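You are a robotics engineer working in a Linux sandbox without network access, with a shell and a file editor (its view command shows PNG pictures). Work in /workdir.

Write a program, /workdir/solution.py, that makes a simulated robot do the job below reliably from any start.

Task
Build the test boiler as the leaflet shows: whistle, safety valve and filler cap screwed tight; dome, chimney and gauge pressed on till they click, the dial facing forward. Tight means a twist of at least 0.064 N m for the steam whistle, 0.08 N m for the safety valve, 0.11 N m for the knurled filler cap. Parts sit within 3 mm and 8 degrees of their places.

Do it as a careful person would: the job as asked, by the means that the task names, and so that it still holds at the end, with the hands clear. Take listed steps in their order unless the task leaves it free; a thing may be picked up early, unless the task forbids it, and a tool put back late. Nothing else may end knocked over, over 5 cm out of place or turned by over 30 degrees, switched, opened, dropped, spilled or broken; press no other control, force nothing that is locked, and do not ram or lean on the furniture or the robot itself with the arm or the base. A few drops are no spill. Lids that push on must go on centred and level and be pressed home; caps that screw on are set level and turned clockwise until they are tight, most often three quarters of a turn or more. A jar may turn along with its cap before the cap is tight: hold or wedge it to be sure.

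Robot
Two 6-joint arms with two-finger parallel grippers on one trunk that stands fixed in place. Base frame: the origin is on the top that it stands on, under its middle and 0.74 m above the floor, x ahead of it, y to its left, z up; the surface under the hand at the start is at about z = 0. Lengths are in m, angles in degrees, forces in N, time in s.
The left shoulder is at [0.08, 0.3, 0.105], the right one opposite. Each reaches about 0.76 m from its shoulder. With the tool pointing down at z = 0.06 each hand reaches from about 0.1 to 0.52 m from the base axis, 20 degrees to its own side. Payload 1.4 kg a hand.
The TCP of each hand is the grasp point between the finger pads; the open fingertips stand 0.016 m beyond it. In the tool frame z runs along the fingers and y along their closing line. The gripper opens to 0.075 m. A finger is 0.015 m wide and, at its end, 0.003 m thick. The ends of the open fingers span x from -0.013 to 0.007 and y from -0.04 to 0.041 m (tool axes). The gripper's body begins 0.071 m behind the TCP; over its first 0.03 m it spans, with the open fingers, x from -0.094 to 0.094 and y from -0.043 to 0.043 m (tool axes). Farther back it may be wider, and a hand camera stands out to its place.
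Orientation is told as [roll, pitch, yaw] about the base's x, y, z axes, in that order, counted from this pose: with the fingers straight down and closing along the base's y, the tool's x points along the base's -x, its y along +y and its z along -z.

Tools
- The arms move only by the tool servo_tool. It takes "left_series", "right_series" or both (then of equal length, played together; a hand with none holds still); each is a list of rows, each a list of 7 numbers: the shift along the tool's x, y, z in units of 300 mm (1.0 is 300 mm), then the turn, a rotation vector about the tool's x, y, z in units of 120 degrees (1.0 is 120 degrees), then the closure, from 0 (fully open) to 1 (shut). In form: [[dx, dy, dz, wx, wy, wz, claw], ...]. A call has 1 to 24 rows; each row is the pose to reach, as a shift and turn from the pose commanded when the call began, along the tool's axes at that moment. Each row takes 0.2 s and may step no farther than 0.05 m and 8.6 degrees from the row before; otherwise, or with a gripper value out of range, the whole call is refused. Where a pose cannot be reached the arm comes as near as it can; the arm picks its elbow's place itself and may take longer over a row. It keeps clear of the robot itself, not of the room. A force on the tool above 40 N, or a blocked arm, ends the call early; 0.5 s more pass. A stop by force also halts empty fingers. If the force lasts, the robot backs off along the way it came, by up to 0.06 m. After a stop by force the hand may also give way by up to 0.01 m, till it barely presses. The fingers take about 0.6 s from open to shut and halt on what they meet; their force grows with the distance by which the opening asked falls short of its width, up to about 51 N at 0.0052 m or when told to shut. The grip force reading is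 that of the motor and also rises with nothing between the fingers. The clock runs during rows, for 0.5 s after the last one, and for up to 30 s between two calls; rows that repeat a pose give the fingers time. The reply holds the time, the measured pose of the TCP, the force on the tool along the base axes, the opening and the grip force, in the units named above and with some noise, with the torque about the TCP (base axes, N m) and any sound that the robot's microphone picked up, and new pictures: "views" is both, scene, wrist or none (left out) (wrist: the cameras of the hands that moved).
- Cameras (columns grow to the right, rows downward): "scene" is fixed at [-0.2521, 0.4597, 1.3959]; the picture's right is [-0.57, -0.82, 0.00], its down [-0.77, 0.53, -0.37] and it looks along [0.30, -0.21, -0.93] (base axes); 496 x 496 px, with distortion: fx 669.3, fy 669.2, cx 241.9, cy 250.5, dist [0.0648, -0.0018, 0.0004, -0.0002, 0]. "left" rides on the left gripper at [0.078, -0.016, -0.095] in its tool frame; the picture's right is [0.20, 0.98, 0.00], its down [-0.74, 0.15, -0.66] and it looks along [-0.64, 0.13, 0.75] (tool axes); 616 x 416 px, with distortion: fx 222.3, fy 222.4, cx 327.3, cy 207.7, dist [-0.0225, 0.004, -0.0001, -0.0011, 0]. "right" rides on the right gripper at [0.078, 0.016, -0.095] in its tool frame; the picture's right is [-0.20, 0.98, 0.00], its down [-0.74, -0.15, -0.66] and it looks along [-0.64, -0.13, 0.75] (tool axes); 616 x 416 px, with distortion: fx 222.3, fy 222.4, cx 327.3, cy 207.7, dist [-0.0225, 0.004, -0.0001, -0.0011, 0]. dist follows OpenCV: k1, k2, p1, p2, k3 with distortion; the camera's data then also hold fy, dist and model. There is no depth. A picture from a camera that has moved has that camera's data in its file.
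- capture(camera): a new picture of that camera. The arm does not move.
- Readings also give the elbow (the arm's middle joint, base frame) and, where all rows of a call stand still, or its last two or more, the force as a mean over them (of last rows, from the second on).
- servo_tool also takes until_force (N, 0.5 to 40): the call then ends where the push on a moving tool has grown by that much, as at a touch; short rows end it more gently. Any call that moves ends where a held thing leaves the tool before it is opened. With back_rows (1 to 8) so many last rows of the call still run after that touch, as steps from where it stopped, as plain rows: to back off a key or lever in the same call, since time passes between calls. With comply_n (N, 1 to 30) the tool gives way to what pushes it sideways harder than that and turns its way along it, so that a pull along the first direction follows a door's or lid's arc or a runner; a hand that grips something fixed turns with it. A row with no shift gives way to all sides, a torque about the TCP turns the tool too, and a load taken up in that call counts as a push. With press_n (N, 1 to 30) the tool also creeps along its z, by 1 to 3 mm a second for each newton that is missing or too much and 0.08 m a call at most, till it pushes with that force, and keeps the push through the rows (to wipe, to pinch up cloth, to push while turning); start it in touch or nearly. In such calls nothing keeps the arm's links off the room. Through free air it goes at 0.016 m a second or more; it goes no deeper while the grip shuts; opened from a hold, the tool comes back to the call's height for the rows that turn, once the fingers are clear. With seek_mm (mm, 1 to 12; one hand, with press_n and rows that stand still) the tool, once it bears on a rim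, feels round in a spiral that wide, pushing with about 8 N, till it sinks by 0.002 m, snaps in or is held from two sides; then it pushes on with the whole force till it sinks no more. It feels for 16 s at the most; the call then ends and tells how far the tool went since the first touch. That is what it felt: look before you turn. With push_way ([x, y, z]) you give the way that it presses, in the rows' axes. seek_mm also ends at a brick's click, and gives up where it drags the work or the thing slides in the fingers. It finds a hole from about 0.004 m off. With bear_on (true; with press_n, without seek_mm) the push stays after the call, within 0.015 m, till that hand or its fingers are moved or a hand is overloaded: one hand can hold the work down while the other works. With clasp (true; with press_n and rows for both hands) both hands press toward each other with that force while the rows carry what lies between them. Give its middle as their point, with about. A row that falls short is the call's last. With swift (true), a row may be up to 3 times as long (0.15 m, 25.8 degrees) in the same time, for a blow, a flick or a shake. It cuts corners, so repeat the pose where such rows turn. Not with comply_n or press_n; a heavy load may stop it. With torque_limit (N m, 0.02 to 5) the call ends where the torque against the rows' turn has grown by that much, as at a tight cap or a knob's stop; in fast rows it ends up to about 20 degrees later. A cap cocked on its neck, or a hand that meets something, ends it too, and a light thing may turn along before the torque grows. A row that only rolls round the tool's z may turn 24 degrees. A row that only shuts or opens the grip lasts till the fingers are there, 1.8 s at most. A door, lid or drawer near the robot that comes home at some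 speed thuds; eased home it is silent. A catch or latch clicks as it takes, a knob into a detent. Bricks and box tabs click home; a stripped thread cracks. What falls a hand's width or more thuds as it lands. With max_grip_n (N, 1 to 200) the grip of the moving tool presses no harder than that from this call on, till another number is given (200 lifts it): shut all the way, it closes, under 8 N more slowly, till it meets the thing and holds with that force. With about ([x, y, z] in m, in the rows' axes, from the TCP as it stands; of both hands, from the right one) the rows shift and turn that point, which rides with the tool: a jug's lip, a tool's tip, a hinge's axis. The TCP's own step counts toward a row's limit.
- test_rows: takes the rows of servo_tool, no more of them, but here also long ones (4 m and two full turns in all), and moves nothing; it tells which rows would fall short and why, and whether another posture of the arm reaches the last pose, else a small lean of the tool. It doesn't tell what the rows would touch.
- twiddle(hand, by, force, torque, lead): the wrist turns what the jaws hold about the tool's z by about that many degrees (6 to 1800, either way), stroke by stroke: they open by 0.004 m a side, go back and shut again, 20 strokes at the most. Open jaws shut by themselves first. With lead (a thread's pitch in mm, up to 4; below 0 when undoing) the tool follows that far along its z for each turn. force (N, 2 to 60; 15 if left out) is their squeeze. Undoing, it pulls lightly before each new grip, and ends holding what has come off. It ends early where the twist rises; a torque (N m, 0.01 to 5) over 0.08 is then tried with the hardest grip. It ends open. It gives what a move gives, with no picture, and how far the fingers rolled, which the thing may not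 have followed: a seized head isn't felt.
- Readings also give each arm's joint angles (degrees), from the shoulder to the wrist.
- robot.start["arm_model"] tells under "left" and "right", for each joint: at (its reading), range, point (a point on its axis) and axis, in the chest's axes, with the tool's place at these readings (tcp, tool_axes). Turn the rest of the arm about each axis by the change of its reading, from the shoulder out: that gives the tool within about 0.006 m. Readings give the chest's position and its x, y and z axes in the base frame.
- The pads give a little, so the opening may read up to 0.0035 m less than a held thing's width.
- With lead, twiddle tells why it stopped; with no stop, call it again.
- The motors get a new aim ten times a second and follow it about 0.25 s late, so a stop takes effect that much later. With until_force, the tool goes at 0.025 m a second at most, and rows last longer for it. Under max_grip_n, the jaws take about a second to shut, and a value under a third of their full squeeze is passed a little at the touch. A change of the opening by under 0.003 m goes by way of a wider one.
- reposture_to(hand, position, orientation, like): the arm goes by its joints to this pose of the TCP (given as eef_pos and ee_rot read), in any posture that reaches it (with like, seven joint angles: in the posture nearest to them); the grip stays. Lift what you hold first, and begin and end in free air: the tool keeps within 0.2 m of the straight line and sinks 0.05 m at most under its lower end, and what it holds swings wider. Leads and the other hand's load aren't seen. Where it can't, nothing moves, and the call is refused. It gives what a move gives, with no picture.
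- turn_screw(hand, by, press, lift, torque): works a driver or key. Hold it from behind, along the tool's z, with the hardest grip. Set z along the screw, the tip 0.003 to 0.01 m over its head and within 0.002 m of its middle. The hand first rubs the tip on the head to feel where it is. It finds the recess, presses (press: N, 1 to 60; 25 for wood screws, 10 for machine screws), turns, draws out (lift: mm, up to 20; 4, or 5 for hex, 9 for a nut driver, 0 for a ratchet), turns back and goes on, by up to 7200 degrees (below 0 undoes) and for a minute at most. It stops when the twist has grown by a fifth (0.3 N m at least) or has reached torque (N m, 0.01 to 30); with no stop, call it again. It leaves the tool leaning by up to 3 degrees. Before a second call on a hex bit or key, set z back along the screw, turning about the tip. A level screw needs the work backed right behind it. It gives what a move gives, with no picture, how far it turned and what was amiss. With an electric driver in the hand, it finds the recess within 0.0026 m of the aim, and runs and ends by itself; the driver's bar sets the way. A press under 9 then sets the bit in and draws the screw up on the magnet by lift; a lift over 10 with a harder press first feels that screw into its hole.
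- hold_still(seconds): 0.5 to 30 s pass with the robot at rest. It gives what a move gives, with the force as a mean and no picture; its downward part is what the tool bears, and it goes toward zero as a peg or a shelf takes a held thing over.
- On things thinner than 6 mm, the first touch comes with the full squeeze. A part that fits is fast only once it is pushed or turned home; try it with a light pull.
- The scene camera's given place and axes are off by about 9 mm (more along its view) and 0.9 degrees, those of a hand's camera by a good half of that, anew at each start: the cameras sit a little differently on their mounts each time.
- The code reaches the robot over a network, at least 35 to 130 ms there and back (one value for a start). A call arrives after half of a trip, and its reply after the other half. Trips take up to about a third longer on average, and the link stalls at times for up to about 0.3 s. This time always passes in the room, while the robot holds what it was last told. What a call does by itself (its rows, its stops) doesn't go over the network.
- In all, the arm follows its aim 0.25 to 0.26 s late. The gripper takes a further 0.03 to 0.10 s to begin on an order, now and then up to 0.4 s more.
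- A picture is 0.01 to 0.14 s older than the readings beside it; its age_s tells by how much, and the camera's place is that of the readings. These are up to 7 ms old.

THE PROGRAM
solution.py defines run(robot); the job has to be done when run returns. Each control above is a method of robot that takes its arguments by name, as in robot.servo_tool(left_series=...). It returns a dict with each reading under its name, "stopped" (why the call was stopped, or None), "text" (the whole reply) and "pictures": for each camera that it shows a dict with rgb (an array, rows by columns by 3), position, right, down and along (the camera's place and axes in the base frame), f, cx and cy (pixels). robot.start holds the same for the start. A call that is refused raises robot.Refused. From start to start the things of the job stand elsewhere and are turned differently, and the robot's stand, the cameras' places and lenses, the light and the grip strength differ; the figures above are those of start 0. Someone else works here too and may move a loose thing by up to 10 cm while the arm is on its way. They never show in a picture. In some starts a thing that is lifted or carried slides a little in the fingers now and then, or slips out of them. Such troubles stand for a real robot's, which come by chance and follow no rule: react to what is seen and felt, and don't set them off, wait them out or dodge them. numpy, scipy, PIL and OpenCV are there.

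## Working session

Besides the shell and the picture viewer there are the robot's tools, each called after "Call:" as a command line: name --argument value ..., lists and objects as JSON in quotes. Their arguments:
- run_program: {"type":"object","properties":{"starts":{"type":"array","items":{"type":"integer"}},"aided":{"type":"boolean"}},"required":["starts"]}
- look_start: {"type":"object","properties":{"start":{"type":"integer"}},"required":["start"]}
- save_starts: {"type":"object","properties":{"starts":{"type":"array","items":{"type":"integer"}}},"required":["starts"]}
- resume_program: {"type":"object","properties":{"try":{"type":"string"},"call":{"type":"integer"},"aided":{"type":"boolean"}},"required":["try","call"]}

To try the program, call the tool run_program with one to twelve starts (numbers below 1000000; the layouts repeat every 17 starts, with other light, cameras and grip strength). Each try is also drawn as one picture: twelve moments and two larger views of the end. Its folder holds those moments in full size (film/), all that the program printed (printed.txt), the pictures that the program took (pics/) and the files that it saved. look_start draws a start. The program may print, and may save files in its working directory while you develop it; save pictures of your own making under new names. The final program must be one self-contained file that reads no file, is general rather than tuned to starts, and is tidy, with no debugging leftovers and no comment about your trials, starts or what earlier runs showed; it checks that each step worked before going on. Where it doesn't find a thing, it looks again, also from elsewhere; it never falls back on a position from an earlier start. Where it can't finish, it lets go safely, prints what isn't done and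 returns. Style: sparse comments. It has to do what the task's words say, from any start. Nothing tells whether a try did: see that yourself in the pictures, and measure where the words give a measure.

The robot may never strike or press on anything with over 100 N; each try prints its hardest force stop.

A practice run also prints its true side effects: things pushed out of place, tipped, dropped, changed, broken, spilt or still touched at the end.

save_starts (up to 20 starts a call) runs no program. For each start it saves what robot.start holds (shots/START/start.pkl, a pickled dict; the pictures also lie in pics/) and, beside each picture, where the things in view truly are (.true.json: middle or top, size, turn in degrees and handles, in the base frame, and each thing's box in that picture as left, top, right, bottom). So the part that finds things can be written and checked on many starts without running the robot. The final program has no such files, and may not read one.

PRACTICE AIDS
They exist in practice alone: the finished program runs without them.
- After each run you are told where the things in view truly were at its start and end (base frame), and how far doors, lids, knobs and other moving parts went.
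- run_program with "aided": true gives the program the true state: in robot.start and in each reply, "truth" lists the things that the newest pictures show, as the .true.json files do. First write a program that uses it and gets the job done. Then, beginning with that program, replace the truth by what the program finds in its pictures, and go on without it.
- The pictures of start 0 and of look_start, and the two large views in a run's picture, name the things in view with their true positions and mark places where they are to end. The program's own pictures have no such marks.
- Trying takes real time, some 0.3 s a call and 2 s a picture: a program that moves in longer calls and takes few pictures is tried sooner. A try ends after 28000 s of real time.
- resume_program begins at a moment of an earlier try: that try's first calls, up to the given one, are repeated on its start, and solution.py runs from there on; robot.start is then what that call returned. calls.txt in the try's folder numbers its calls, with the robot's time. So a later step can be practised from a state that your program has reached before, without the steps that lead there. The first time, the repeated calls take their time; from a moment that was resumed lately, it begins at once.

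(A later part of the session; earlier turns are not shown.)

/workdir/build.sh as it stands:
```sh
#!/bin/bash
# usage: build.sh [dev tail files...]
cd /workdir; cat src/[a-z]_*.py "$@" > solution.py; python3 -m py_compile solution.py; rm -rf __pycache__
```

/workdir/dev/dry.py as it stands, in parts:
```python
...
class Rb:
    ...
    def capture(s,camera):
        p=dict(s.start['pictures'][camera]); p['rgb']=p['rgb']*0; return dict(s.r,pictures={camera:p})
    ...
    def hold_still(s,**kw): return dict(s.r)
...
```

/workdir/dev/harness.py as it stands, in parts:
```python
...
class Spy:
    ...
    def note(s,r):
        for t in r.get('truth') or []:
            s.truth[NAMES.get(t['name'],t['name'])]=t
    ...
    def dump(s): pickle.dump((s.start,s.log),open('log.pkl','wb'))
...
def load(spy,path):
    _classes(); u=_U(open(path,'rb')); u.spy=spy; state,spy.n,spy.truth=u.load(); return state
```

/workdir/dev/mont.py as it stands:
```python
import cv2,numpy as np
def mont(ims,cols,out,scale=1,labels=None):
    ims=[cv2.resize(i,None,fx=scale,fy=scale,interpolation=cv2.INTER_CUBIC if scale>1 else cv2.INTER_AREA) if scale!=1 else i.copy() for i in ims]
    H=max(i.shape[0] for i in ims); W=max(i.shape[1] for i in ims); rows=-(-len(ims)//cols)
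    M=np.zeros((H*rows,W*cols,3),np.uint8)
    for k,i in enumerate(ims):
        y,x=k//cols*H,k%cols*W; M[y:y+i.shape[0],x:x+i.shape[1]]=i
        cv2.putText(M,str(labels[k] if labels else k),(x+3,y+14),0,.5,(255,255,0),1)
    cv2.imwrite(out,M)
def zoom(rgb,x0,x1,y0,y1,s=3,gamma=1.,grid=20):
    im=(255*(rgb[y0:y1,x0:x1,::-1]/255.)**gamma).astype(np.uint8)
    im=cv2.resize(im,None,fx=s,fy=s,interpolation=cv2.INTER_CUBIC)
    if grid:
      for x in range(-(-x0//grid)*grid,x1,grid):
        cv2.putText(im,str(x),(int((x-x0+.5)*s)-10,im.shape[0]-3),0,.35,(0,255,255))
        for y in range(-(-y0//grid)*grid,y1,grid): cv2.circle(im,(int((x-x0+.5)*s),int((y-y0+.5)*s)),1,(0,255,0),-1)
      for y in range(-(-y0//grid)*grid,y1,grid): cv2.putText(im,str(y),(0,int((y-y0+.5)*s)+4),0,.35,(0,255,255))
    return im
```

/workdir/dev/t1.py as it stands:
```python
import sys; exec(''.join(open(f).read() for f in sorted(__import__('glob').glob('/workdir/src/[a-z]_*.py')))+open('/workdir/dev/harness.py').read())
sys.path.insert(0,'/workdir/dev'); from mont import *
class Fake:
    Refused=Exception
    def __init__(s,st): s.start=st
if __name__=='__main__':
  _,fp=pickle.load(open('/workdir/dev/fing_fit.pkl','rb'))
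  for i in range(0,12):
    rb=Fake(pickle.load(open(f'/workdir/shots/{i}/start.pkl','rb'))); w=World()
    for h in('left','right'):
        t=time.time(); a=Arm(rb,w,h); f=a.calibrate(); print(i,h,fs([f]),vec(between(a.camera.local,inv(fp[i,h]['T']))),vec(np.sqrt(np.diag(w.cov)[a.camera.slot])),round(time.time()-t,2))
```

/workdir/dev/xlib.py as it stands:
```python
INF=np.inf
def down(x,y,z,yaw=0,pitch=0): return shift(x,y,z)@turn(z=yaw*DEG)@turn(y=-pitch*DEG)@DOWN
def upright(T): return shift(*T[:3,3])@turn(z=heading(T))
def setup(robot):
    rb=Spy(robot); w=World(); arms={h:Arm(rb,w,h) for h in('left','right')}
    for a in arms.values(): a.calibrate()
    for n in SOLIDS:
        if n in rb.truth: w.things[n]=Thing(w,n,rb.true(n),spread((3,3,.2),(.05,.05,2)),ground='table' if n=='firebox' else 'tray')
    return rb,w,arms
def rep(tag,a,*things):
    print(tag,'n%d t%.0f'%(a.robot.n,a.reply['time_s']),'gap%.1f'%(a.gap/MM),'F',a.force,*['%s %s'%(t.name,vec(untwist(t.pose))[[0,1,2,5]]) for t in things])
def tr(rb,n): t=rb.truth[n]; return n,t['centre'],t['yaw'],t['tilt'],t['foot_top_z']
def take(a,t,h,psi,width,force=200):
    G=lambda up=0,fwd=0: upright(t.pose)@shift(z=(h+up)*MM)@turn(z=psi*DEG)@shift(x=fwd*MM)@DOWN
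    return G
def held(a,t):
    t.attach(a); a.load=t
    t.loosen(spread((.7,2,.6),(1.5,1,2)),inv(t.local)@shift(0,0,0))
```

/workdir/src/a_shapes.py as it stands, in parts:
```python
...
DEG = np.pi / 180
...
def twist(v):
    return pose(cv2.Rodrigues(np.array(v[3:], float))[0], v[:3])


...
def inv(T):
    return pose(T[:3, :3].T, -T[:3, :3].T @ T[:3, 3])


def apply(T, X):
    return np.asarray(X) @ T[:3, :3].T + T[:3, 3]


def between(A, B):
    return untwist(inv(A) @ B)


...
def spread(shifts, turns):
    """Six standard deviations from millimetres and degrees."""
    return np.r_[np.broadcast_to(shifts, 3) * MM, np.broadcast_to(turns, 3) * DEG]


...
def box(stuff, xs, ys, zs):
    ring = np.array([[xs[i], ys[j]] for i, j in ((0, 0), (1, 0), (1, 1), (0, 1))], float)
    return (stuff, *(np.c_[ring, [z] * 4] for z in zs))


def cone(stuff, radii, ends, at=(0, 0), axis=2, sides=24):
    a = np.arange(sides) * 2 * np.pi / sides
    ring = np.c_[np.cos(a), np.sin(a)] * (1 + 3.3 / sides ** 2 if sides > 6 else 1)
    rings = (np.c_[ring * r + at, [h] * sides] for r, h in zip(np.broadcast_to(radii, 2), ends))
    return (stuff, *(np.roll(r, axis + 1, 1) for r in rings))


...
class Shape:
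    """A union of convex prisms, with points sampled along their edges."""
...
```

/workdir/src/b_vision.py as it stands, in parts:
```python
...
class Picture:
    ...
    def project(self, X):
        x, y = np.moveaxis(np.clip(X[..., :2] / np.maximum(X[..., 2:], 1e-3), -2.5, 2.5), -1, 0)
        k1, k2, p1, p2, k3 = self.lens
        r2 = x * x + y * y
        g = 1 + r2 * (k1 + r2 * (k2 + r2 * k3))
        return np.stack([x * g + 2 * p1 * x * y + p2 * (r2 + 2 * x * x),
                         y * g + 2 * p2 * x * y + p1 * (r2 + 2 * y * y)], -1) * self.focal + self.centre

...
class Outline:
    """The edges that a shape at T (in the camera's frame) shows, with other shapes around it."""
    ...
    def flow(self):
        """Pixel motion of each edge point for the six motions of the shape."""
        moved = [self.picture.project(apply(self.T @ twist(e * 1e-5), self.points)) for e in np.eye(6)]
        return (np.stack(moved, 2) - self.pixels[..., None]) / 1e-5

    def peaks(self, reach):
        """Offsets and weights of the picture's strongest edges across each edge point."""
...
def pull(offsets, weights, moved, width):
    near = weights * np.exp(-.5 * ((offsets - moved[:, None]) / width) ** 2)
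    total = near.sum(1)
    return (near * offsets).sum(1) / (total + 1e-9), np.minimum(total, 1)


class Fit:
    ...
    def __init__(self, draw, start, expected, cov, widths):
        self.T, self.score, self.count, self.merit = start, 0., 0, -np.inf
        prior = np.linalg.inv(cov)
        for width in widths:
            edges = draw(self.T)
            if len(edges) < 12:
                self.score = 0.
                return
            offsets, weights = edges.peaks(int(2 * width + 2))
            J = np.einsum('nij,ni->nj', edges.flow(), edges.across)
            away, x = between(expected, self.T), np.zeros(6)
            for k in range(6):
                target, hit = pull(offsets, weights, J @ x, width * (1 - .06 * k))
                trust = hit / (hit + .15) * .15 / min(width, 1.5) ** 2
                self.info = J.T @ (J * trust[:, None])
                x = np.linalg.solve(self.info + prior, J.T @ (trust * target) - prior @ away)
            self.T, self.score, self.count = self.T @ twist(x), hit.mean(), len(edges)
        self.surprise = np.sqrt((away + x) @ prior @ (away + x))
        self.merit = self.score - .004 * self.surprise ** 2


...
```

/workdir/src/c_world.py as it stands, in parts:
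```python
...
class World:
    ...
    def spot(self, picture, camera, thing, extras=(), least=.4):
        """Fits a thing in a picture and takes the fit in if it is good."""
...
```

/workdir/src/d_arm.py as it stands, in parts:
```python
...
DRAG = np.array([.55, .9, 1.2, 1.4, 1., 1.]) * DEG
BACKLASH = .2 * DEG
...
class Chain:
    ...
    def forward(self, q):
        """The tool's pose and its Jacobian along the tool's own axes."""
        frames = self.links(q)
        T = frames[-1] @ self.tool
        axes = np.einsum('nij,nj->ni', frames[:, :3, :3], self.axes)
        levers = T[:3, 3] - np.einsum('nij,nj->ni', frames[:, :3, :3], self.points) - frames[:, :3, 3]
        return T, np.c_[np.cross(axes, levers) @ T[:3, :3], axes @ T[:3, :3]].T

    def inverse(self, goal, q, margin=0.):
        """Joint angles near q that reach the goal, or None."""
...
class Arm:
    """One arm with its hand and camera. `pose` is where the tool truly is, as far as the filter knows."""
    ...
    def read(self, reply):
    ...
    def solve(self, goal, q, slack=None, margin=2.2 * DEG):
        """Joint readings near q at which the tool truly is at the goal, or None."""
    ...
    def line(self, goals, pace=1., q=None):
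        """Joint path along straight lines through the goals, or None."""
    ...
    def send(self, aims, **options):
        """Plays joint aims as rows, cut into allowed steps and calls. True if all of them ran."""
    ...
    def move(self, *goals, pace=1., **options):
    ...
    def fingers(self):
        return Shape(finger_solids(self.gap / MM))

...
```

Call:
run_program --starts '[0]' --aided true

```text
start 0: the program ran to its end; ended at 32 s after 20 calls; force stops 0; side effects: none; picture: runs/009_start0/film.png
truly, at the start (base frame, m): ceramic burner middle [0.133, 0.445, 0.012], turned -90.0 degrees; copper boiler barrel middle [0.207, 0.495, 0.042], turned -90.0 degrees; steam whistle middle [0.141, -0.021, 0.024], turned -95.0 degrees; safety valve middle [0.136, -0.087, 0.02], turned -95.0 degrees; knurled filler cap middle [0.131, -0.153, 0.014], turned -95.0 degrees; brass steam dome middle [0.217, -0.027, 0.018], turned -95.0 degrees; black chimney middle [0.211, -0.093, 0.04], turned -95.0 degrees; pressure gauge middle [0.206, -0.159, 0.027], turned -95.0 degrees; boiler leaflet middle [0.427, 0.205, 0.133], turned -90.0 degrees; boiler firebox middle [0.185, 0.195, 0.03], turned -90.0 degrees; shallow cream tray middle [0.175, 0.495, 0.007], turned -90.0 degrees; shallow white tray middle [0.174, -0.09, 0.007], turned -95.0 degrees; yellow duster middle [0.562, 0.524, 0.019], its own corners [[0.654, 0.587, 0.015], [0.647, 0.48, 0.003], [0.454, 0.465, 0.005], [0.603, 0.625, 0.015]], 30% lying open; blue sock middle [0.4, 0.669, 0.003], its own corners (two of the hem, then the upper outer ends) [[0.219, 0.713, 0.006], [0.394, 0.585, 0.002], [0.594, 0.684, 0.003], [0.557, 0.75, 0.006]], the middle of its top edge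 [0.372, 0.681, 0.002], 100% lying open
truly, at the end (base frame, m): ceramic burner middle [0.133, 0.445, 0.012], turned -90.0 degrees; copper boiler barrel middle [0.207, 0.495, 0.042], turned -90.0 degrees; steam whistle middle [0.141, -0.021, 0.024], turned -95.0 degrees; safety valve middle [0.136, -0.087, 0.02], turned -95.0 degrees; knurled filler cap middle [0.131, -0.153, 0.014], turned -95.0 degrees; brass steam dome middle [0.217, -0.027, 0.018], turned -95.0 degrees; black chimney middle [0.211, -0.093, 0.04], turned -95.0 degrees; pressure gauge middle [0.206, -0.159, 0.027], turned -95.0 degrees; shallow cream tray middle [0.175, 0.495, 0.007], turned -90.0 degrees; boiler firebox middle [0.185, 0.195, 0.03], turned -90.0 degrees; shallow white tray middle [0.174, -0.09, 0.007], turned -95.0 degrees; blue sock middle [0.4, 0.669, 0.003], its own corners (two of the hem, then the upper outer ends) [[0.219, 0.713, 0.006], [0.394, 0.585, 0.002], [0.594, 0.684, 0.003], [0.557, 0.75, 0.006]], the middle of its top edge [0.372, 0.681, 0.002], 100% lying open; boiler leaflet middle [0.427, 0.205, 0.133], turned -90.0 degrees; yellow duster middle [0.562, 0.524, 0.019], its own corners [[0.654, 0.587, 0.015], [0.647, 0.48, 0.003], [0.454, 0.465, 0.005], [0.603, 0.625, 0.015]], 30% lying open; blue sock middle [0.4, 0.786, 0.003], its own corners (two of the hem, then the upper outer ends) [[0.219, 0.83, 0.006], [0.394, 0.702, 0.002], [0.594, 0.801, 0.003], [0.557, 0.867, 0.006]], the middle of its top edge [0.372, 0.798, 0.002], 100% lying open
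[0.57 n1971 s1.0]
v1 n2 t3 gap75.1 F [2.5 0.4 1.2] firebox [184.75 194.81  -0.   -90.28]
[0.52 n2076 s1.9]
v2 n4 t5 gap75.1 F [-2.2  2.3 -1.8] firebox [184.25 194.8   -0.   -89.86]
[0.35 n1933 s1.6 BAD] [0.00 n0 s-1.0 BAD]
v3 n6 t10 gap75.1 F [-1.2 -3.1 -2.1] barrel [207. 495.   4. -90.] burner [133. 445.   4. -90.]
[0.42 n1909 s1.2] [0.34 n249 s1.0 BAD]
v4 n8 t12 gap75.1 F [3.  1.  0.8] barrel [206.6  496.16   3.99 -90.14] burner [133. 445.   4. -90.]
[0.40 n1716 s1.2 BAD] [0.32 n374 s3.7 BAD]
v5 n10 t16 gap75.1 F [0.6 0.8 1.2] barrel [206.6  496.16   3.99 -90.14] burner [133. 445.   4. -90.]
[0.41 n1205 s1.1] [0.30 n367 s1.6 BAD]
v5 n12 t20 gap75.1 F [0.9 2.2 1.4] barrel [206.43 496.71   3.98 -90.2 ] burner [133. 445.   4. -90.]
[0.36 n1297 s0.9 BAD] [0.53 n411 s0.7]
v5 n14 t25 gap75.1 F [0.4 2.  1.1] barrel [206.7  496.71   3.98 -90.09] burner [132.59 445.28   4.   -90.2 ]
miss [0.75 0.79 0.15 0.19 0.09 0.05] drag [0.72 0.68 0.93 0.99 0.92 0.97]
miss [-0.66  0.91 -0.84 -0.42 -0.25 -0.07] drag [0.71 0.57 0.96 0.92 0.84 0.95]
miss [ 0.85  0.24 -0.48 -0.1  -0.06 -0.21] drag [0.59 0.61 0.96 0.87 0.83 0.87]
miss [-0.44  0.2  -0.13 -0.1  -0.15 -0.01] drag [0.58 0.63 0.96 0.84 0.83 0.85]
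[0.30 n1033 s1.6 BAD] [0.49 n425 s0.6]
v6 n20 t32 gap75.1 F [ 0.2 -1.1 -0.7] barrel [206.61 496.79   3.99 -90.14] burner [132.7  445.41   3.99 -90.1 ]
checkpoint over_burner call 20
```

```bash
cd /workdir; ls runs/009_start0; python3 -c "
import sys; sys.path.insert(0,'dev')
from mont import *
mont([cv2.imread('runs/009_start0/v3.png')[:640,200:1700],cv2.imread('runs/009_start0/v6.png')[100:740,200:1700]],1,'v/a.png',.8)"
```

```text
calls.txt
film
film.png
log.pkl
over_burner.ck
pics
printed.txt
solution.py
v3.png
v6.png
```

View /workdir/v/a.png

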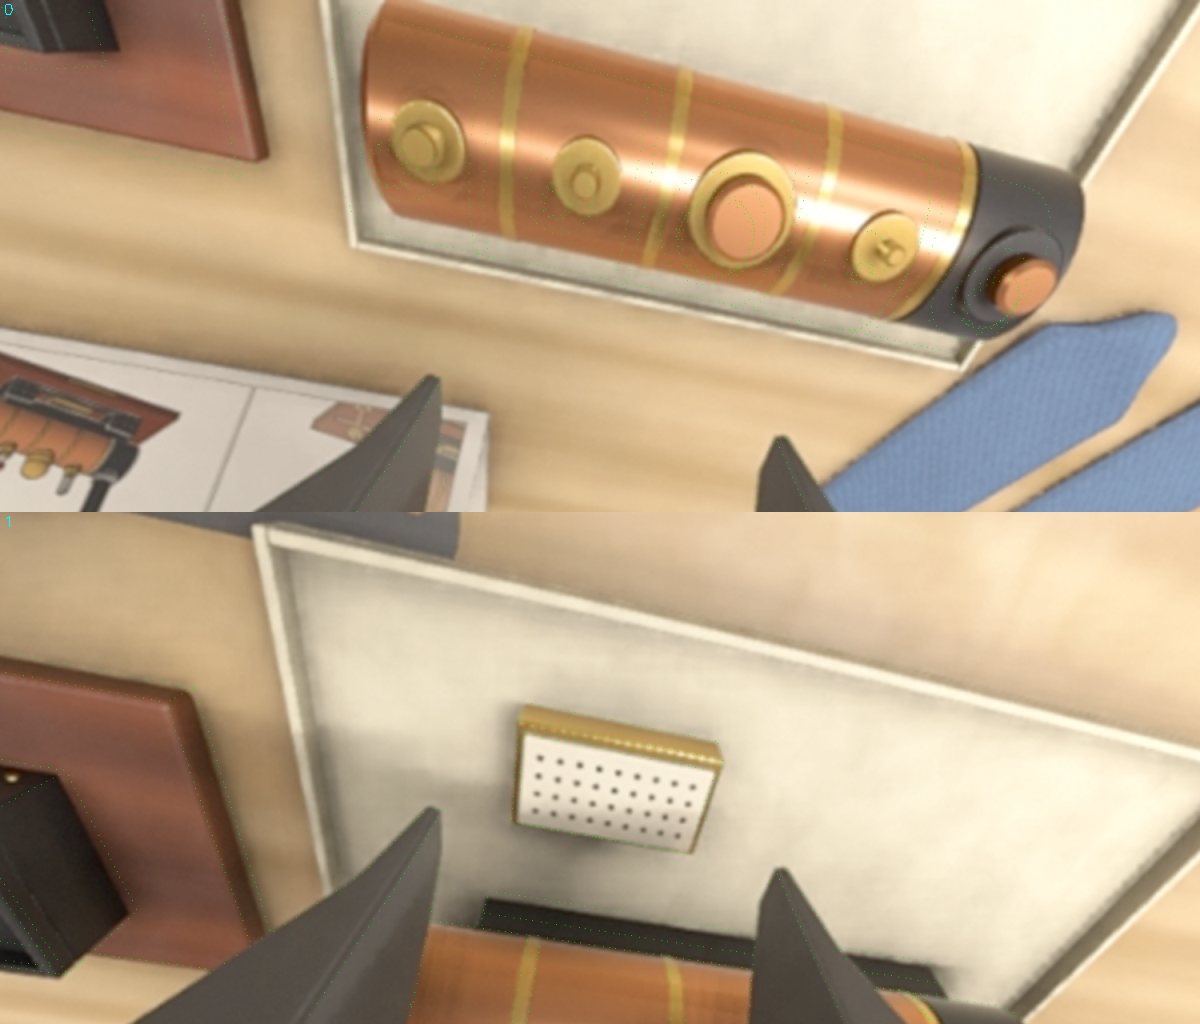

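```bash
cd /workdir; cat > dev/an.py <<'E'
exec(open('/workdir/dev/t1.py').read().split("if __name__")[0])
def joints(run,h,first=0,last=999,aim0=None):
    st,log=pickle.load(open(f'/workdir/runs/{run}/log.pkl','rb')); w=World(); a=Arm(Fake(st),w,h); T=a.chain.forward(a.q)[0]; aim=a.q; out=[]
    for k,(name,kw,r,tag) in enumerate(log):
        q0=a.q; a.read(r); prev=aim
        if h+'_series' in kw:
            T=T@twist(np.array(kw[h+'_series'][-1][:6])*spread(300,120)); aim=a.chain.inverse(T,a.q,-.1)
        if first<=k+1<=last: print(k+1,name[:5],'%.1f'%r['time_s'],len(kw.get(h+'_series',[])),'dq',(a.q-q0)/DEG,'lag',(aim-a.q)/DEG)
        out.append((a.q,aim))
    return out
E
python3 -c "
exec(open('dev/an.py').read()); joints('009_start0','left')"
```

```text
1 servo 2.7 8 dq [ 20.72 -15.13   9.27   6.1    1.12  20.32] lag [ 0.47 -1.32  1.2  -1.21  0.98  0.82]Traceback (most recent call last):
  File "<string>", line 2, in <module>
    exec(open('dev/an.py').read()); joints('009_start0','left')
                                    ~~~~~~^^^^^^^^^^^^^^^^^^^^^
  File "<string>", line 5, in joints
  File "<string>", line 551, in read
KeyError: 'left_ee_rot'
```

```bash
cd /workdir; sed -i "s/        q0=a.q; a.read(r); prev=aim/        if name=='capture': continue\n        q0=a.q; a.read(r); prev=aim/" dev/an.py; python3 -c "
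exec(open('dev/an.py').read()); joints('009_start0','left')
st,log=pickle.load(open('runs/009_start0/log.pkl','rb')); print(log[1][2].keys(),log[1][2]['text'][:300])"
```

```text
1 servo 2.7 8 dq [ 20.72 -15.13   9.27   6.1    1.12  20.32] lag [ 0.47 -1.32  1.2  -1.21  0.98  0.82]
3 servo 5.2 7 dq [22.34 10.38 -7.1  -5.61 -0.64  1.44] lag [ 0.55  0.7  -1.22 -0.98 -0.7  -0.83]
5 servo 9.5 16 dq [-81.94   1.88  -6.79   5.28   0.23 -62.31] lag [-0.31  0.68 -1.06  0.88  0.33 -0.67]
7 servo 12.4 6 dq [ -3.35 -11.3   17.35  -6.19  -0.38  -3.44] lag [-0.42 -1.29  1.1  -1.05 -0.93 -0.68]
9 servo 16.4 12 dq [-18.03   2.89   2.54  -5.53   0.4   31.85] lag [-0.66  0.62  0.94 -0.98  0.54  1.01]
11 servo 19.8 9 dq [-12.46  -2.64   3.97  -1.78   0.09  23.43] lag [-0.53 -1.16  1.09 -1.09  0.79  0.88]
13 servo 25.0 19 dq [ 22.23  -7.76   3.51   3.96   0.48 -62.43] lag [ 0.71 -0.81  0.9   1.04  0.89 -0.72]
15 servo 27.2 5 dq [-3.53 -1.28  8.65 -7.11  0.35 -4.34] lag [-0.76 -0.59  0.8  -0.92  0.85 -1.1 ]
16 servo 28.4 3 dq [-0.4   0.5  -0.05  0.29 -0.19 -0.51] lag [-0.69  0.42 -1.06  0.81 -0.82 -0.85]
17 servo 29.6 3 dq [ 0.37 -0.07 -0.07 -0.3   0.08  0.28] lag [ 0.36 -0.89 -1.06 -0.8   0.83  0.81]
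18 servo 30.8 3 dq [-0.35 -0.11  0.01  0.21  0.14 -0.16] lag [-0.64 -0.87 -0.68  0.75  0.36 -0.82]
19 servo 31.9 3 dq [-0.14  0.05 -0.12 -0.09 -0.35  0.07] lag [-0.28 -0.94 -0.33 -0.85 -0.53  0.78]
dict_keys(['stopped', 'text', 'taken', 'truth', 'pictures']) taken
```

```bash
cd /workdir; cat > dev/x2.py <<'E'
def run(robot):
    rb,w,arms=setup(robot); a=arms['left']
    try:
        a.move(down(.25,.27,.15),down(.19,.21,.13)); c=a.q.copy()
        rb.tag='stair'
        s=np.array([1,1,-1,1,1,1])
        for v in list(np.arange(0,2.41,.15))+[2.4]*3+list(np.arange(1.2,-1.51,-.15)):
            a.send([c+v*DEG*s])
        rb.tag='hold'; a.read(rb.hold_still(seconds=5))
        rb.tag='slow'
        for v0,v1 in((-1.5,1.5),(1.5,2.),(2.,2.5),(2.5,3),(3,0),(0,-.5),(-.5,-1),(-1,-1.5)):
            a.send([c+v*DEG*s for v in np.linspace(v0,v1,9)[1:]])
        rb.tag='dither'; rng=np.random.default_rng(0)
        for n,rep_ in((8,1),(16,1),(23,1),(11,2)):
          for k in range(5):
            d=rng.normal(0,.4,6)*DEG; amp=np.linspace(1.7,.3,n)*(-1)**np.arange(n)
            a.send([c+d+v*DRAG*s for v in np.repeat(amp,rep_)]+[c+d])
    finally: rb.dump()
E
./build.sh dev/harness.py dev/xlib.py dev/x2.py; python3 dev/dry.py 0 | tail -1
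```

```text
dry ok
```

Call:
run_program --starts '[0]' --aided true

```text
start 0: the program ran to its end; ended at 141 s after 69 calls; force stops 0; side effects: none; picture: runs/010_start0/film.png
truly, at the start (base frame, m): ceramic burner middle [0.133, 0.445, 0.012], turned -90.0 degrees; copper boiler barrel middle [0.207, 0.495, 0.042], turned -90.0 degrees; steam whistle middle [0.141, -0.021, 0.024], turned -95.0 degrees; safety valve middle [0.136, -0.087, 0.02], turned -95.0 degrees; knurled filler cap middle [0.131, -0.153, 0.014], turned -95.0 degrees; brass steam dome middle [0.217, -0.027, 0.018], turned -95.0 degrees; black chimney middle [0.211, -0.093, 0.04], turned -95.0 degrees; pressure gauge middle [0.206, -0.159, 0.027], turned -95.0 degrees; boiler leaflet middle [0.427, 0.205, 0.133], turned -90.0 degrees; boiler firebox middle [0.185, 0.195, 0.03], turned -90.0 degrees; shallow cream tray middle [0.175, 0.495, 0.007], turned -90.0 degrees; shallow white tray middle [0.174, -0.09, 0.007], turned -95.0 degrees; yellow duster middle [0.562, 0.524, 0.019], its own corners [[0.654, 0.587, 0.015], [0.647, 0.48, 0.003], [0.454, 0.465, 0.005], [0.603, 0.625, 0.015]], 30% lying open; blue sock middle [0.4, 0.669, 0.003], its own corners (two of the hem, then the upper outer ends) [[0.219, 0.713, 0.006], [0.394, 0.585, 0.002], [0.594, 0.684, 0.003], [0.557, 0.75, 0.006]], the middle of its top edge [0.372, 0.681, 0.002], 100% lying open
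truly, at the end (base frame, m): ceramic burner middle [0.133, 0.445, 0.012], turned -90.0 degrees; copper boiler barrel middle [0.207, 0.495, 0.042], turned -90.0 degrees; steam whistle middle [0.141, -0.021, 0.024], turned -95.0 degrees; safety valve middle [0.136, -0.087, 0.02], turned -95.0 degrees; knurled filler cap middle [0.131, -0.153, 0.014], turned -95.0 degrees; brass steam dome middle [0.217, -0.027, 0.018], turned -95.0 degrees; black chimney middle [0.211, -0.093, 0.04], turned -95.0 degrees; pressure gauge middle [0.206, -0.159, 0.027], turned -95.0 degrees; boiler firebox middle [0.185, 0.195, 0.03], turned -90.0 degrees; boiler leaflet middle [0.427, 0.205, 0.133], turned -90.0 degrees; shallow cream tray middle [0.175, 0.495, 0.007], turned -90.0 degrees; shallow white tray middle [0.174, -0.09, 0.007], turned -95.0 degrees
```

```bash
cd /workdir; python3 -c "
exec(open('dev/an.py').read()); import plot; o=joints('010_start0','left',49,99)
q=np.array([x[0] for x in o])/DEG; am=np.array([x[1] for x in o])/DEG
ims=[]
for j in range(6):
    im=np.full((300,420,3),255,np.uint8); 
    for v in range(-3,4): cv2.line(im,(0,150-v*45),(420,150-v*45),(220,220,220))
    for y,c in((am,(0,0,255)),(q,(255,0,0))):
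        P=np.c_[np.arange(50)*8+8,150-(y[:50,j]-q[0,j])*45].astype(int)
        for p in P: cv2.circle(im,tuple(map(int,p)),2,c,-1)
    ims.append(im)
mont(ims,3,'v/a.png')
" | cut -d' ' -f1,4- | sed 's/dq.*lag/lag/'
```

```text
49 8 lag [-0.8  -0.69  1.15 -1.28 -1.3  -1.12]
50 9 lag [ 0.13  0.28 -0.1  -0.08 -0.05  0.31]
51 9 lag [ 0.14  0.03 -0.25 -0.48 -0.13  0.01]
52 9 lag [-0.37 -0.3   0.02 -0.42 -0.11 -0.09]
53 9 lag [ 0.19 -0.19  0.31 -0.15 -0.14  0.04]
54 9 lag [ 0.16 -0.4   0.05 -0.47 -0.12  0.06]
55 17 lag [-0.07 -0.32  0.28 -0.13  0.06  0.15]
56 17 lag [-0.08 -0.27  0.33 -0.05 -0.42  0.27]
57 17 lag [ 0.1  -0.14  0.19 -0.57  0.31  0.12]
58 17 lag [ 0.12 -0.15  0.24 -0.54 -0.14 -0.36]
59 17 lag [-0.11 -0.34  0.27 -0.17 -0.4  -0.38]
60 24 lag [ 0.03 -0.17  0.19 -0.27  0.   -0.13]
61 24 lag [ 0.17  0.14 -0.1  -0.33 -0.13  0.09]
62 24 lag [-0.08 -0.39  0.34 -0.19 -0.43  0.06]
63 24 lag [-0.22 -0.02  0.01 -0.32 -0.26 -0.3 ]
64 24 lag [-0.27 -0.27  0.19 -0.09 -0.39  0.19]
65 23 lag [ 0.    0.03 -0.08 -0.17 -0.19 -0.19]
66 23 lag [ 0.07  0.12 -0.17 -0.09 -0.12 -0.02]
67 23 lag [ 0.06 -0.04 -0.17 -0.06 -0.14  0.05]
68 23 lag [ 0.01 -0.02  0.06 -0.26 -0.19 -0.04]
69 23 lag [ 0.04 -0.06  0.01 -0.14 -0.21  0.  ]
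```

View /workdir/v/a.png

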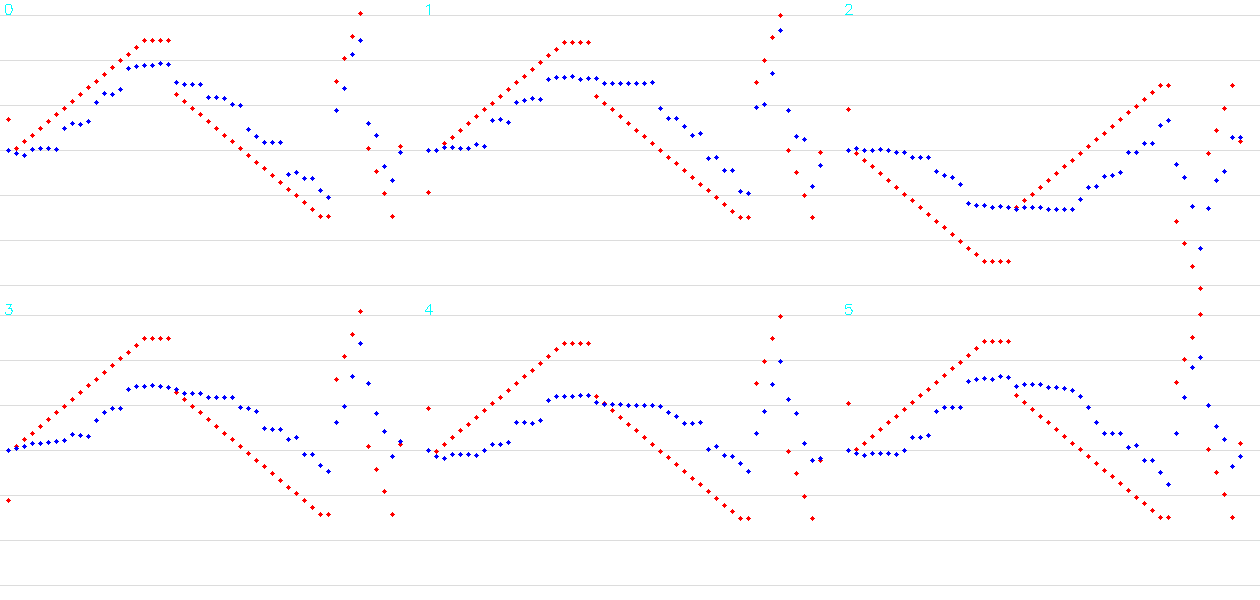

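```bash
cd /workdir
cat > dev/sfit.py <<'E'
exec(open('/workdir/dev/an.py').read())
class P(dict):
    __getattr__=dict.__getitem__
def sfit(build,p0,views,free=None,widths=(2,1.5,1,.8,.7,.7),sd=2.):
    """views: dict(pic,T,ground,others,[prior sd6],[arg]); pose per view free"""
    p=dict(p0); free=list(p0 if free is None else free); nf=len(free)
    for width in widths:
        terms=[]; cache={}
        for v in views:
            a=v.get('arg',())
            if a not in cache:
                m=Shape(build(P(p),*a)); cache[a]=m,[(Shape(build(P({**p,k:p[k]+1e-3}),*a),m.counts).points-m.points)/1e-3 for k in free]
            m,dX=cache[a]; v['shape']=m; v.setdefault('T0',v['T'])
            o=Outline(v['pic'],m,v['T'],v.get('others',()),v['ground']); at,w=o.peaks(int(2*width+2))
            Js=np.stack([((v['pic'].project(apply(v['T'],o.points+d[o.index]*1e-2))-o.pixels)*o.across).sum(1)/1e-2 for d in dX],1)
            terms.append((at,w,np.c_[Js,np.einsum('nij,ni->nj',o.flow(),o.across)]))
        N=nf+6*len(views); x=np.zeros(N)
        pw=np.concatenate([[1/sd**2]*nf]+[1/v.get('prior',spread(10,3))**2 for v in views]); x0=np.concatenate([[p[k]-p0[k] for k in free]]+[between(v['T0'],v['T']) for v in views])
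        for it in range(5):
            H=np.diag(pw); b=-pw*x0
            for j,(at,w,J) in enumerate(terms):
                ix=np.r_[:nf,nf+6*j:nf+6*j+6]; r,hit=pull(at,w,J@x[ix],width); k=hit/(hit+.15)*.3/min(width,2)**2
                H[np.ix_(ix,ix)]+=J.T@(J*k[:,None]); b[ix]+=J.T@(k*r); views[j]['score']=hit.mean()
            x=np.linalg.solve(H,b)
        for j,k in enumerate(free): p[k]+=x[j]
        for j,v in enumerate(views): v['T']=v['T']@twist(x[nf+6*j:nf+6*j+6])
    err=np.sqrt(np.diag(np.linalg.inv(H))[:nf])
    print(', '.join('%s=%.2f'%(k,p[k])+('(%.1f)'%e if e>.25 else '') for k,e in zip(free,err))); print('scores',np.array([v['score'] for v in views]))
    return p
def draw(v,s=4,pad=10,gamma=.7,dots=True):
    pic=v['pic']; o=Outline(pic,v['shape'],v['T'],v.get('others',()),v['ground'])
    im=cv2.resize((255*(pic.rgb[...,::-1]/255.)**gamma).astype(np.uint8),None,fx=s,fy=s,interpolation=cv2.INTER_CUBIC)
    if dots:
        for p in ((o.pixels[::2]+.5)*s-.5).round().astype(int): im[p[1]:p[1]+2,p[0]:p[0]+2]=(0,255,0)
    lo=np.maximum(o.pixels.min(0)-pad,0).astype(int)*s; hi=(o.pixels.max(0)+pad).astype(int)*s
    return im[lo[1]:hi[1],lo[0]:hi[0]]
def replay(run,fn,state=None):
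    """feeds a log's readings and pictures to a fresh filter; fn(arm,k,tag,world,truth) at each picture"""
    st,log=pickle.load(open(f'/workdir/runs/{run}/log.pkl','rb')); rb,w,arms=state or setup(Fake(st))
    for k,(name,kw,r,tag) in enumerate(log):
        rb.note(r)
        if name=='capture':
            a=arms[kw['camera']]; a.picture=Picture(r['pictures'][a.name]); a.picture.hidden[305:]=True; fn(a,k+1,tag,w,rb)
        elif 'left_ee_rot' in r:
            for a in arms.values():
                q=a.q; a.read(r); a.slack=np.clip(a.slack+(a.q-q)/BACKLASH,-1,1)
    return w,arms
exec(open('/workdir/dev/xlib.py').read())
E
cat > dev/g1.py <<'E'
exec(open('/workdir/dev/sfit.py').read())
V={'burner':[],'barrel':[]}
def fn(a,k,tag,w,rb):
    ex=[(a.fingers(),inv(a.camera.local))]
    for n in (['firebox'] if k<5 else ['barrel','burner']):
        f=w.spot(a.picture,a.camera,w.things[n],ex,least=.25)
        if n in V and f.count>100: V[n].append(dict(pic=a.picture,T=inv(a.camera.pose)@w.things[n].pose,ground='tray',others=ex,prior=spread(1,.3)))
replay('009_start0',fn)
def burner(p): return [box('brass',(-p.l,p.l),(-p.w,p.w),(0,p.h)),box('white',(-p.l2,p.l2),(-p.w2,p.w2),(p.h,p.h2))]
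p=sfit(burner,dict(l=27,w=15,h=15,l2=25.5,w2=13.5,h2=16),V['burner'])
pickle.dump(V,open('/tmp/V.pkl','wb'))
mont([draw(v,5) for v in V['burner'][1:]]+[draw(V['barrel'][3],2)[:400,:700],draw(V['barrel'][2],2)[:400,:700]],3,'/workdir/v/a.png',.75)
E
python3 dev/g1.py
```

```text
l=27.13, w=15.04, h=14.78(0.4), l2=24.92, w2=13.01, h2=15.89(0.4)
scores [0.33 0.29 0.35 0.64 0.59]Traceback (most recent call last):
  File "/workdir/dev/g1.py", line 12, in <module>
    mont([draw(v,5) for v in V['burner'][1:]]+[draw(V['barrel'][3],2)[:400,:700],draw(V['barrel'][2],2)[:400,:700]],3,'/workdir/v/a.png',.75)
                                               ~~~~^^^^^^^^^^^^^^^^^^
  File "<string>", line 31, in draw
KeyError: 'shape'
```

View /workdir/v/a.png

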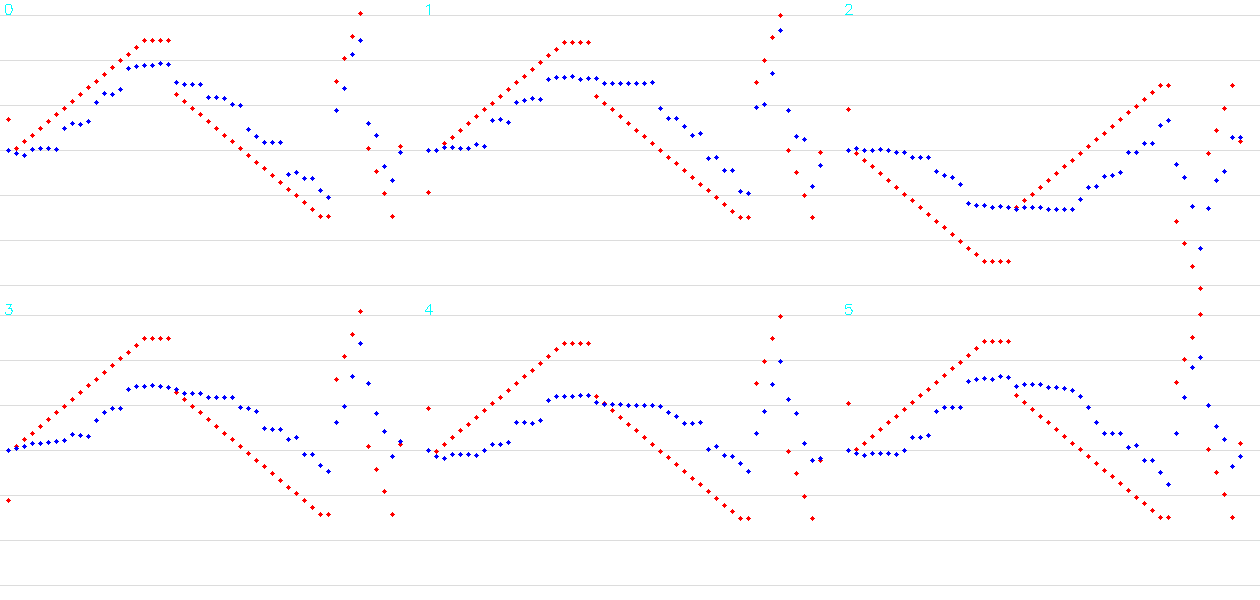

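```bash
cd /workdir; sed -i "s/ground='tray',others=ex,/ground='tray',shape=SHAPES[n],others=ex,/" dev/g1.py; python3 dev/g1.py
```

```text
l=27.13, w=15.04, h=14.78(0.4), l2=24.92, w2=13.01, h2=15.89(0.4)
scores [0.33 0.29 0.35 0.64 0.59]
```

View /workdir/v/a.png

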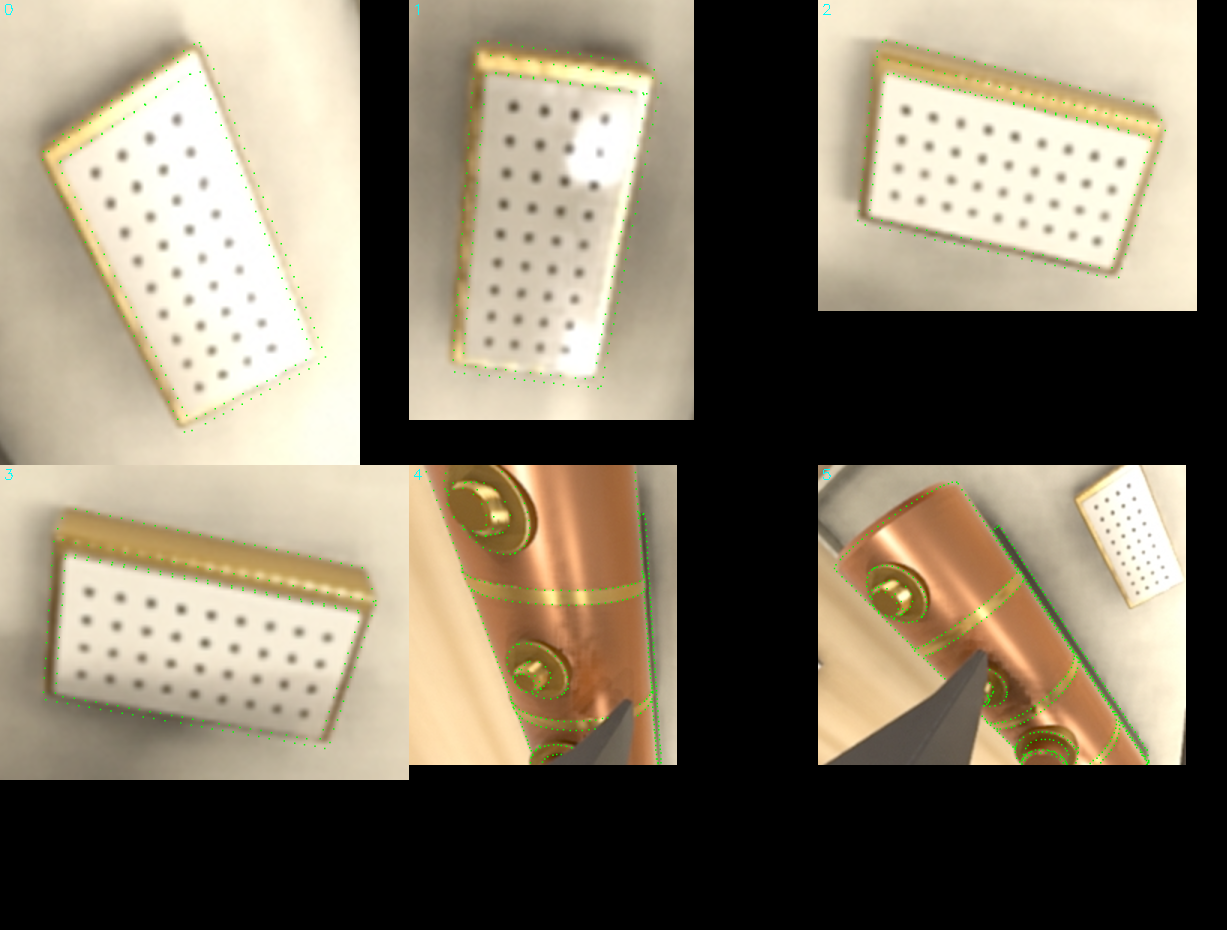

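```bash
cd /workdir; cat > dev/g2.py <<'E'
exec(open('/workdir/dev/sfit.py').read())
V=pickle.load(open('/tmp/V.pkl','rb'))
def burner(p): return [box('brass',(-p.l,p.l),(-p.w,p.w),(0,p.h)),box('white',(-p.l2,p.l2),(-p.w2,p.w2),(p.h,p.h2))]+[cone('black',p.r,(p.h2,p.h2+.02),(p.px*i,p.py*(j-1.5)),sides=8) for i in range(-4,5) for j in range(4)]
for v in V['burner']: v['prior']=spread(3,.3)
p=sfit(burner,dict(l=27,w=15,h=15,l2=25.5,w2=13.5,h2=16,r=.7,px=5.3,py=5.5),V['burner'],free=['l','w','h','l2','w2','r','px','py'],widths=(3,3,2,2,1.5,1,.8,.7,.7),sd=.7)
def barrel(p):
    shell=[('copper',p.r,(p.xs+p.bw,p.xe)),('black',p.rs,(p.x0,p.xs))]+[('brass',p.rb,(x,x+p.bw)) for x in(p.xs,p.b1,p.b2,p.b3)]
    S=[cone(*r,at=(0,p.zc),axis=0,sides=40) for r in shell]+[box('black',(-p.fl,p.fl),(-p.fw,p.fw),(0,p.fh))]
    for k in range(5):
        st='copper' if k in(0,2) else 'brass'; at=(p['s%d'%k],0); r=p['q%d'%k]
        S+=[cone('black' if k==0 else 'brass',p['R%d'%k],(57,p.h),at),cone(st,r,(p.h,76-p.ch),at),cone(st,(r,r-p.ch),(76-p.ch,76),at)]
    return S
pb=dict(zc=37,r=28,rs=28,rb=28.4,xs=-67,bw=4,xe=105,x0=-105,fl=86,fw=22,fh=12,b1=-24.2,b2=20.4,b3=65.3,ch=1,h=68,s0=-87,s1=-44.5,s2=0,s3=44.5,s4=87.5,R0=14,R1=9.5,R2=15,R3=9.5,R4=9.6,q0=8,q1=3,q2=10.5,q3=4,q4=5)
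for v in V['barrel']: v['prior']=spread(1,.3)
pb=sfit(barrel,pb,V['barrel'],free=[k for k in pb if k not in('s2',)],sd=1,widths=(2,2,1.5,1.5,1,1,.8,.7))
mont([draw(v,4) for v in V['burner'][1:4]]+[draw(V['barrel'][k],2)[:400,:600] for k in (0,1,5)],3,'/workdir/v/a.png',.75)
E
python3 dev/g2.py
```

```text
l=26.86, w=14.97, h=15.29, l2=25.91, w2=13.25, r=0.72, px=5.03, py=5.04
scores [0.67 0.51 0.47 0.61 0.62]
zc=36.76, r=28.27, rs=28.05, rb=28.62, xs=-67.74, bw=4.08, xe=105.76, x0=-105.01(0.3), fl=85.84, fw=21.59, fh=17.21, b1=-24.81, b2=20.07, b3=64.92, ch=0.05, h=69.09, s0=-87.16, s1=-45.16, s3=44.93, s4=87.38, R0=14.03, R1=8.94, R2=14.68, R3=9.01, R4=9.00, q0=8.12, q1=2.00, q2=10.59, q3=3.80, q4=4.55
scores [0.43 0.5  0.53 0.51 0.58 0.49]
```

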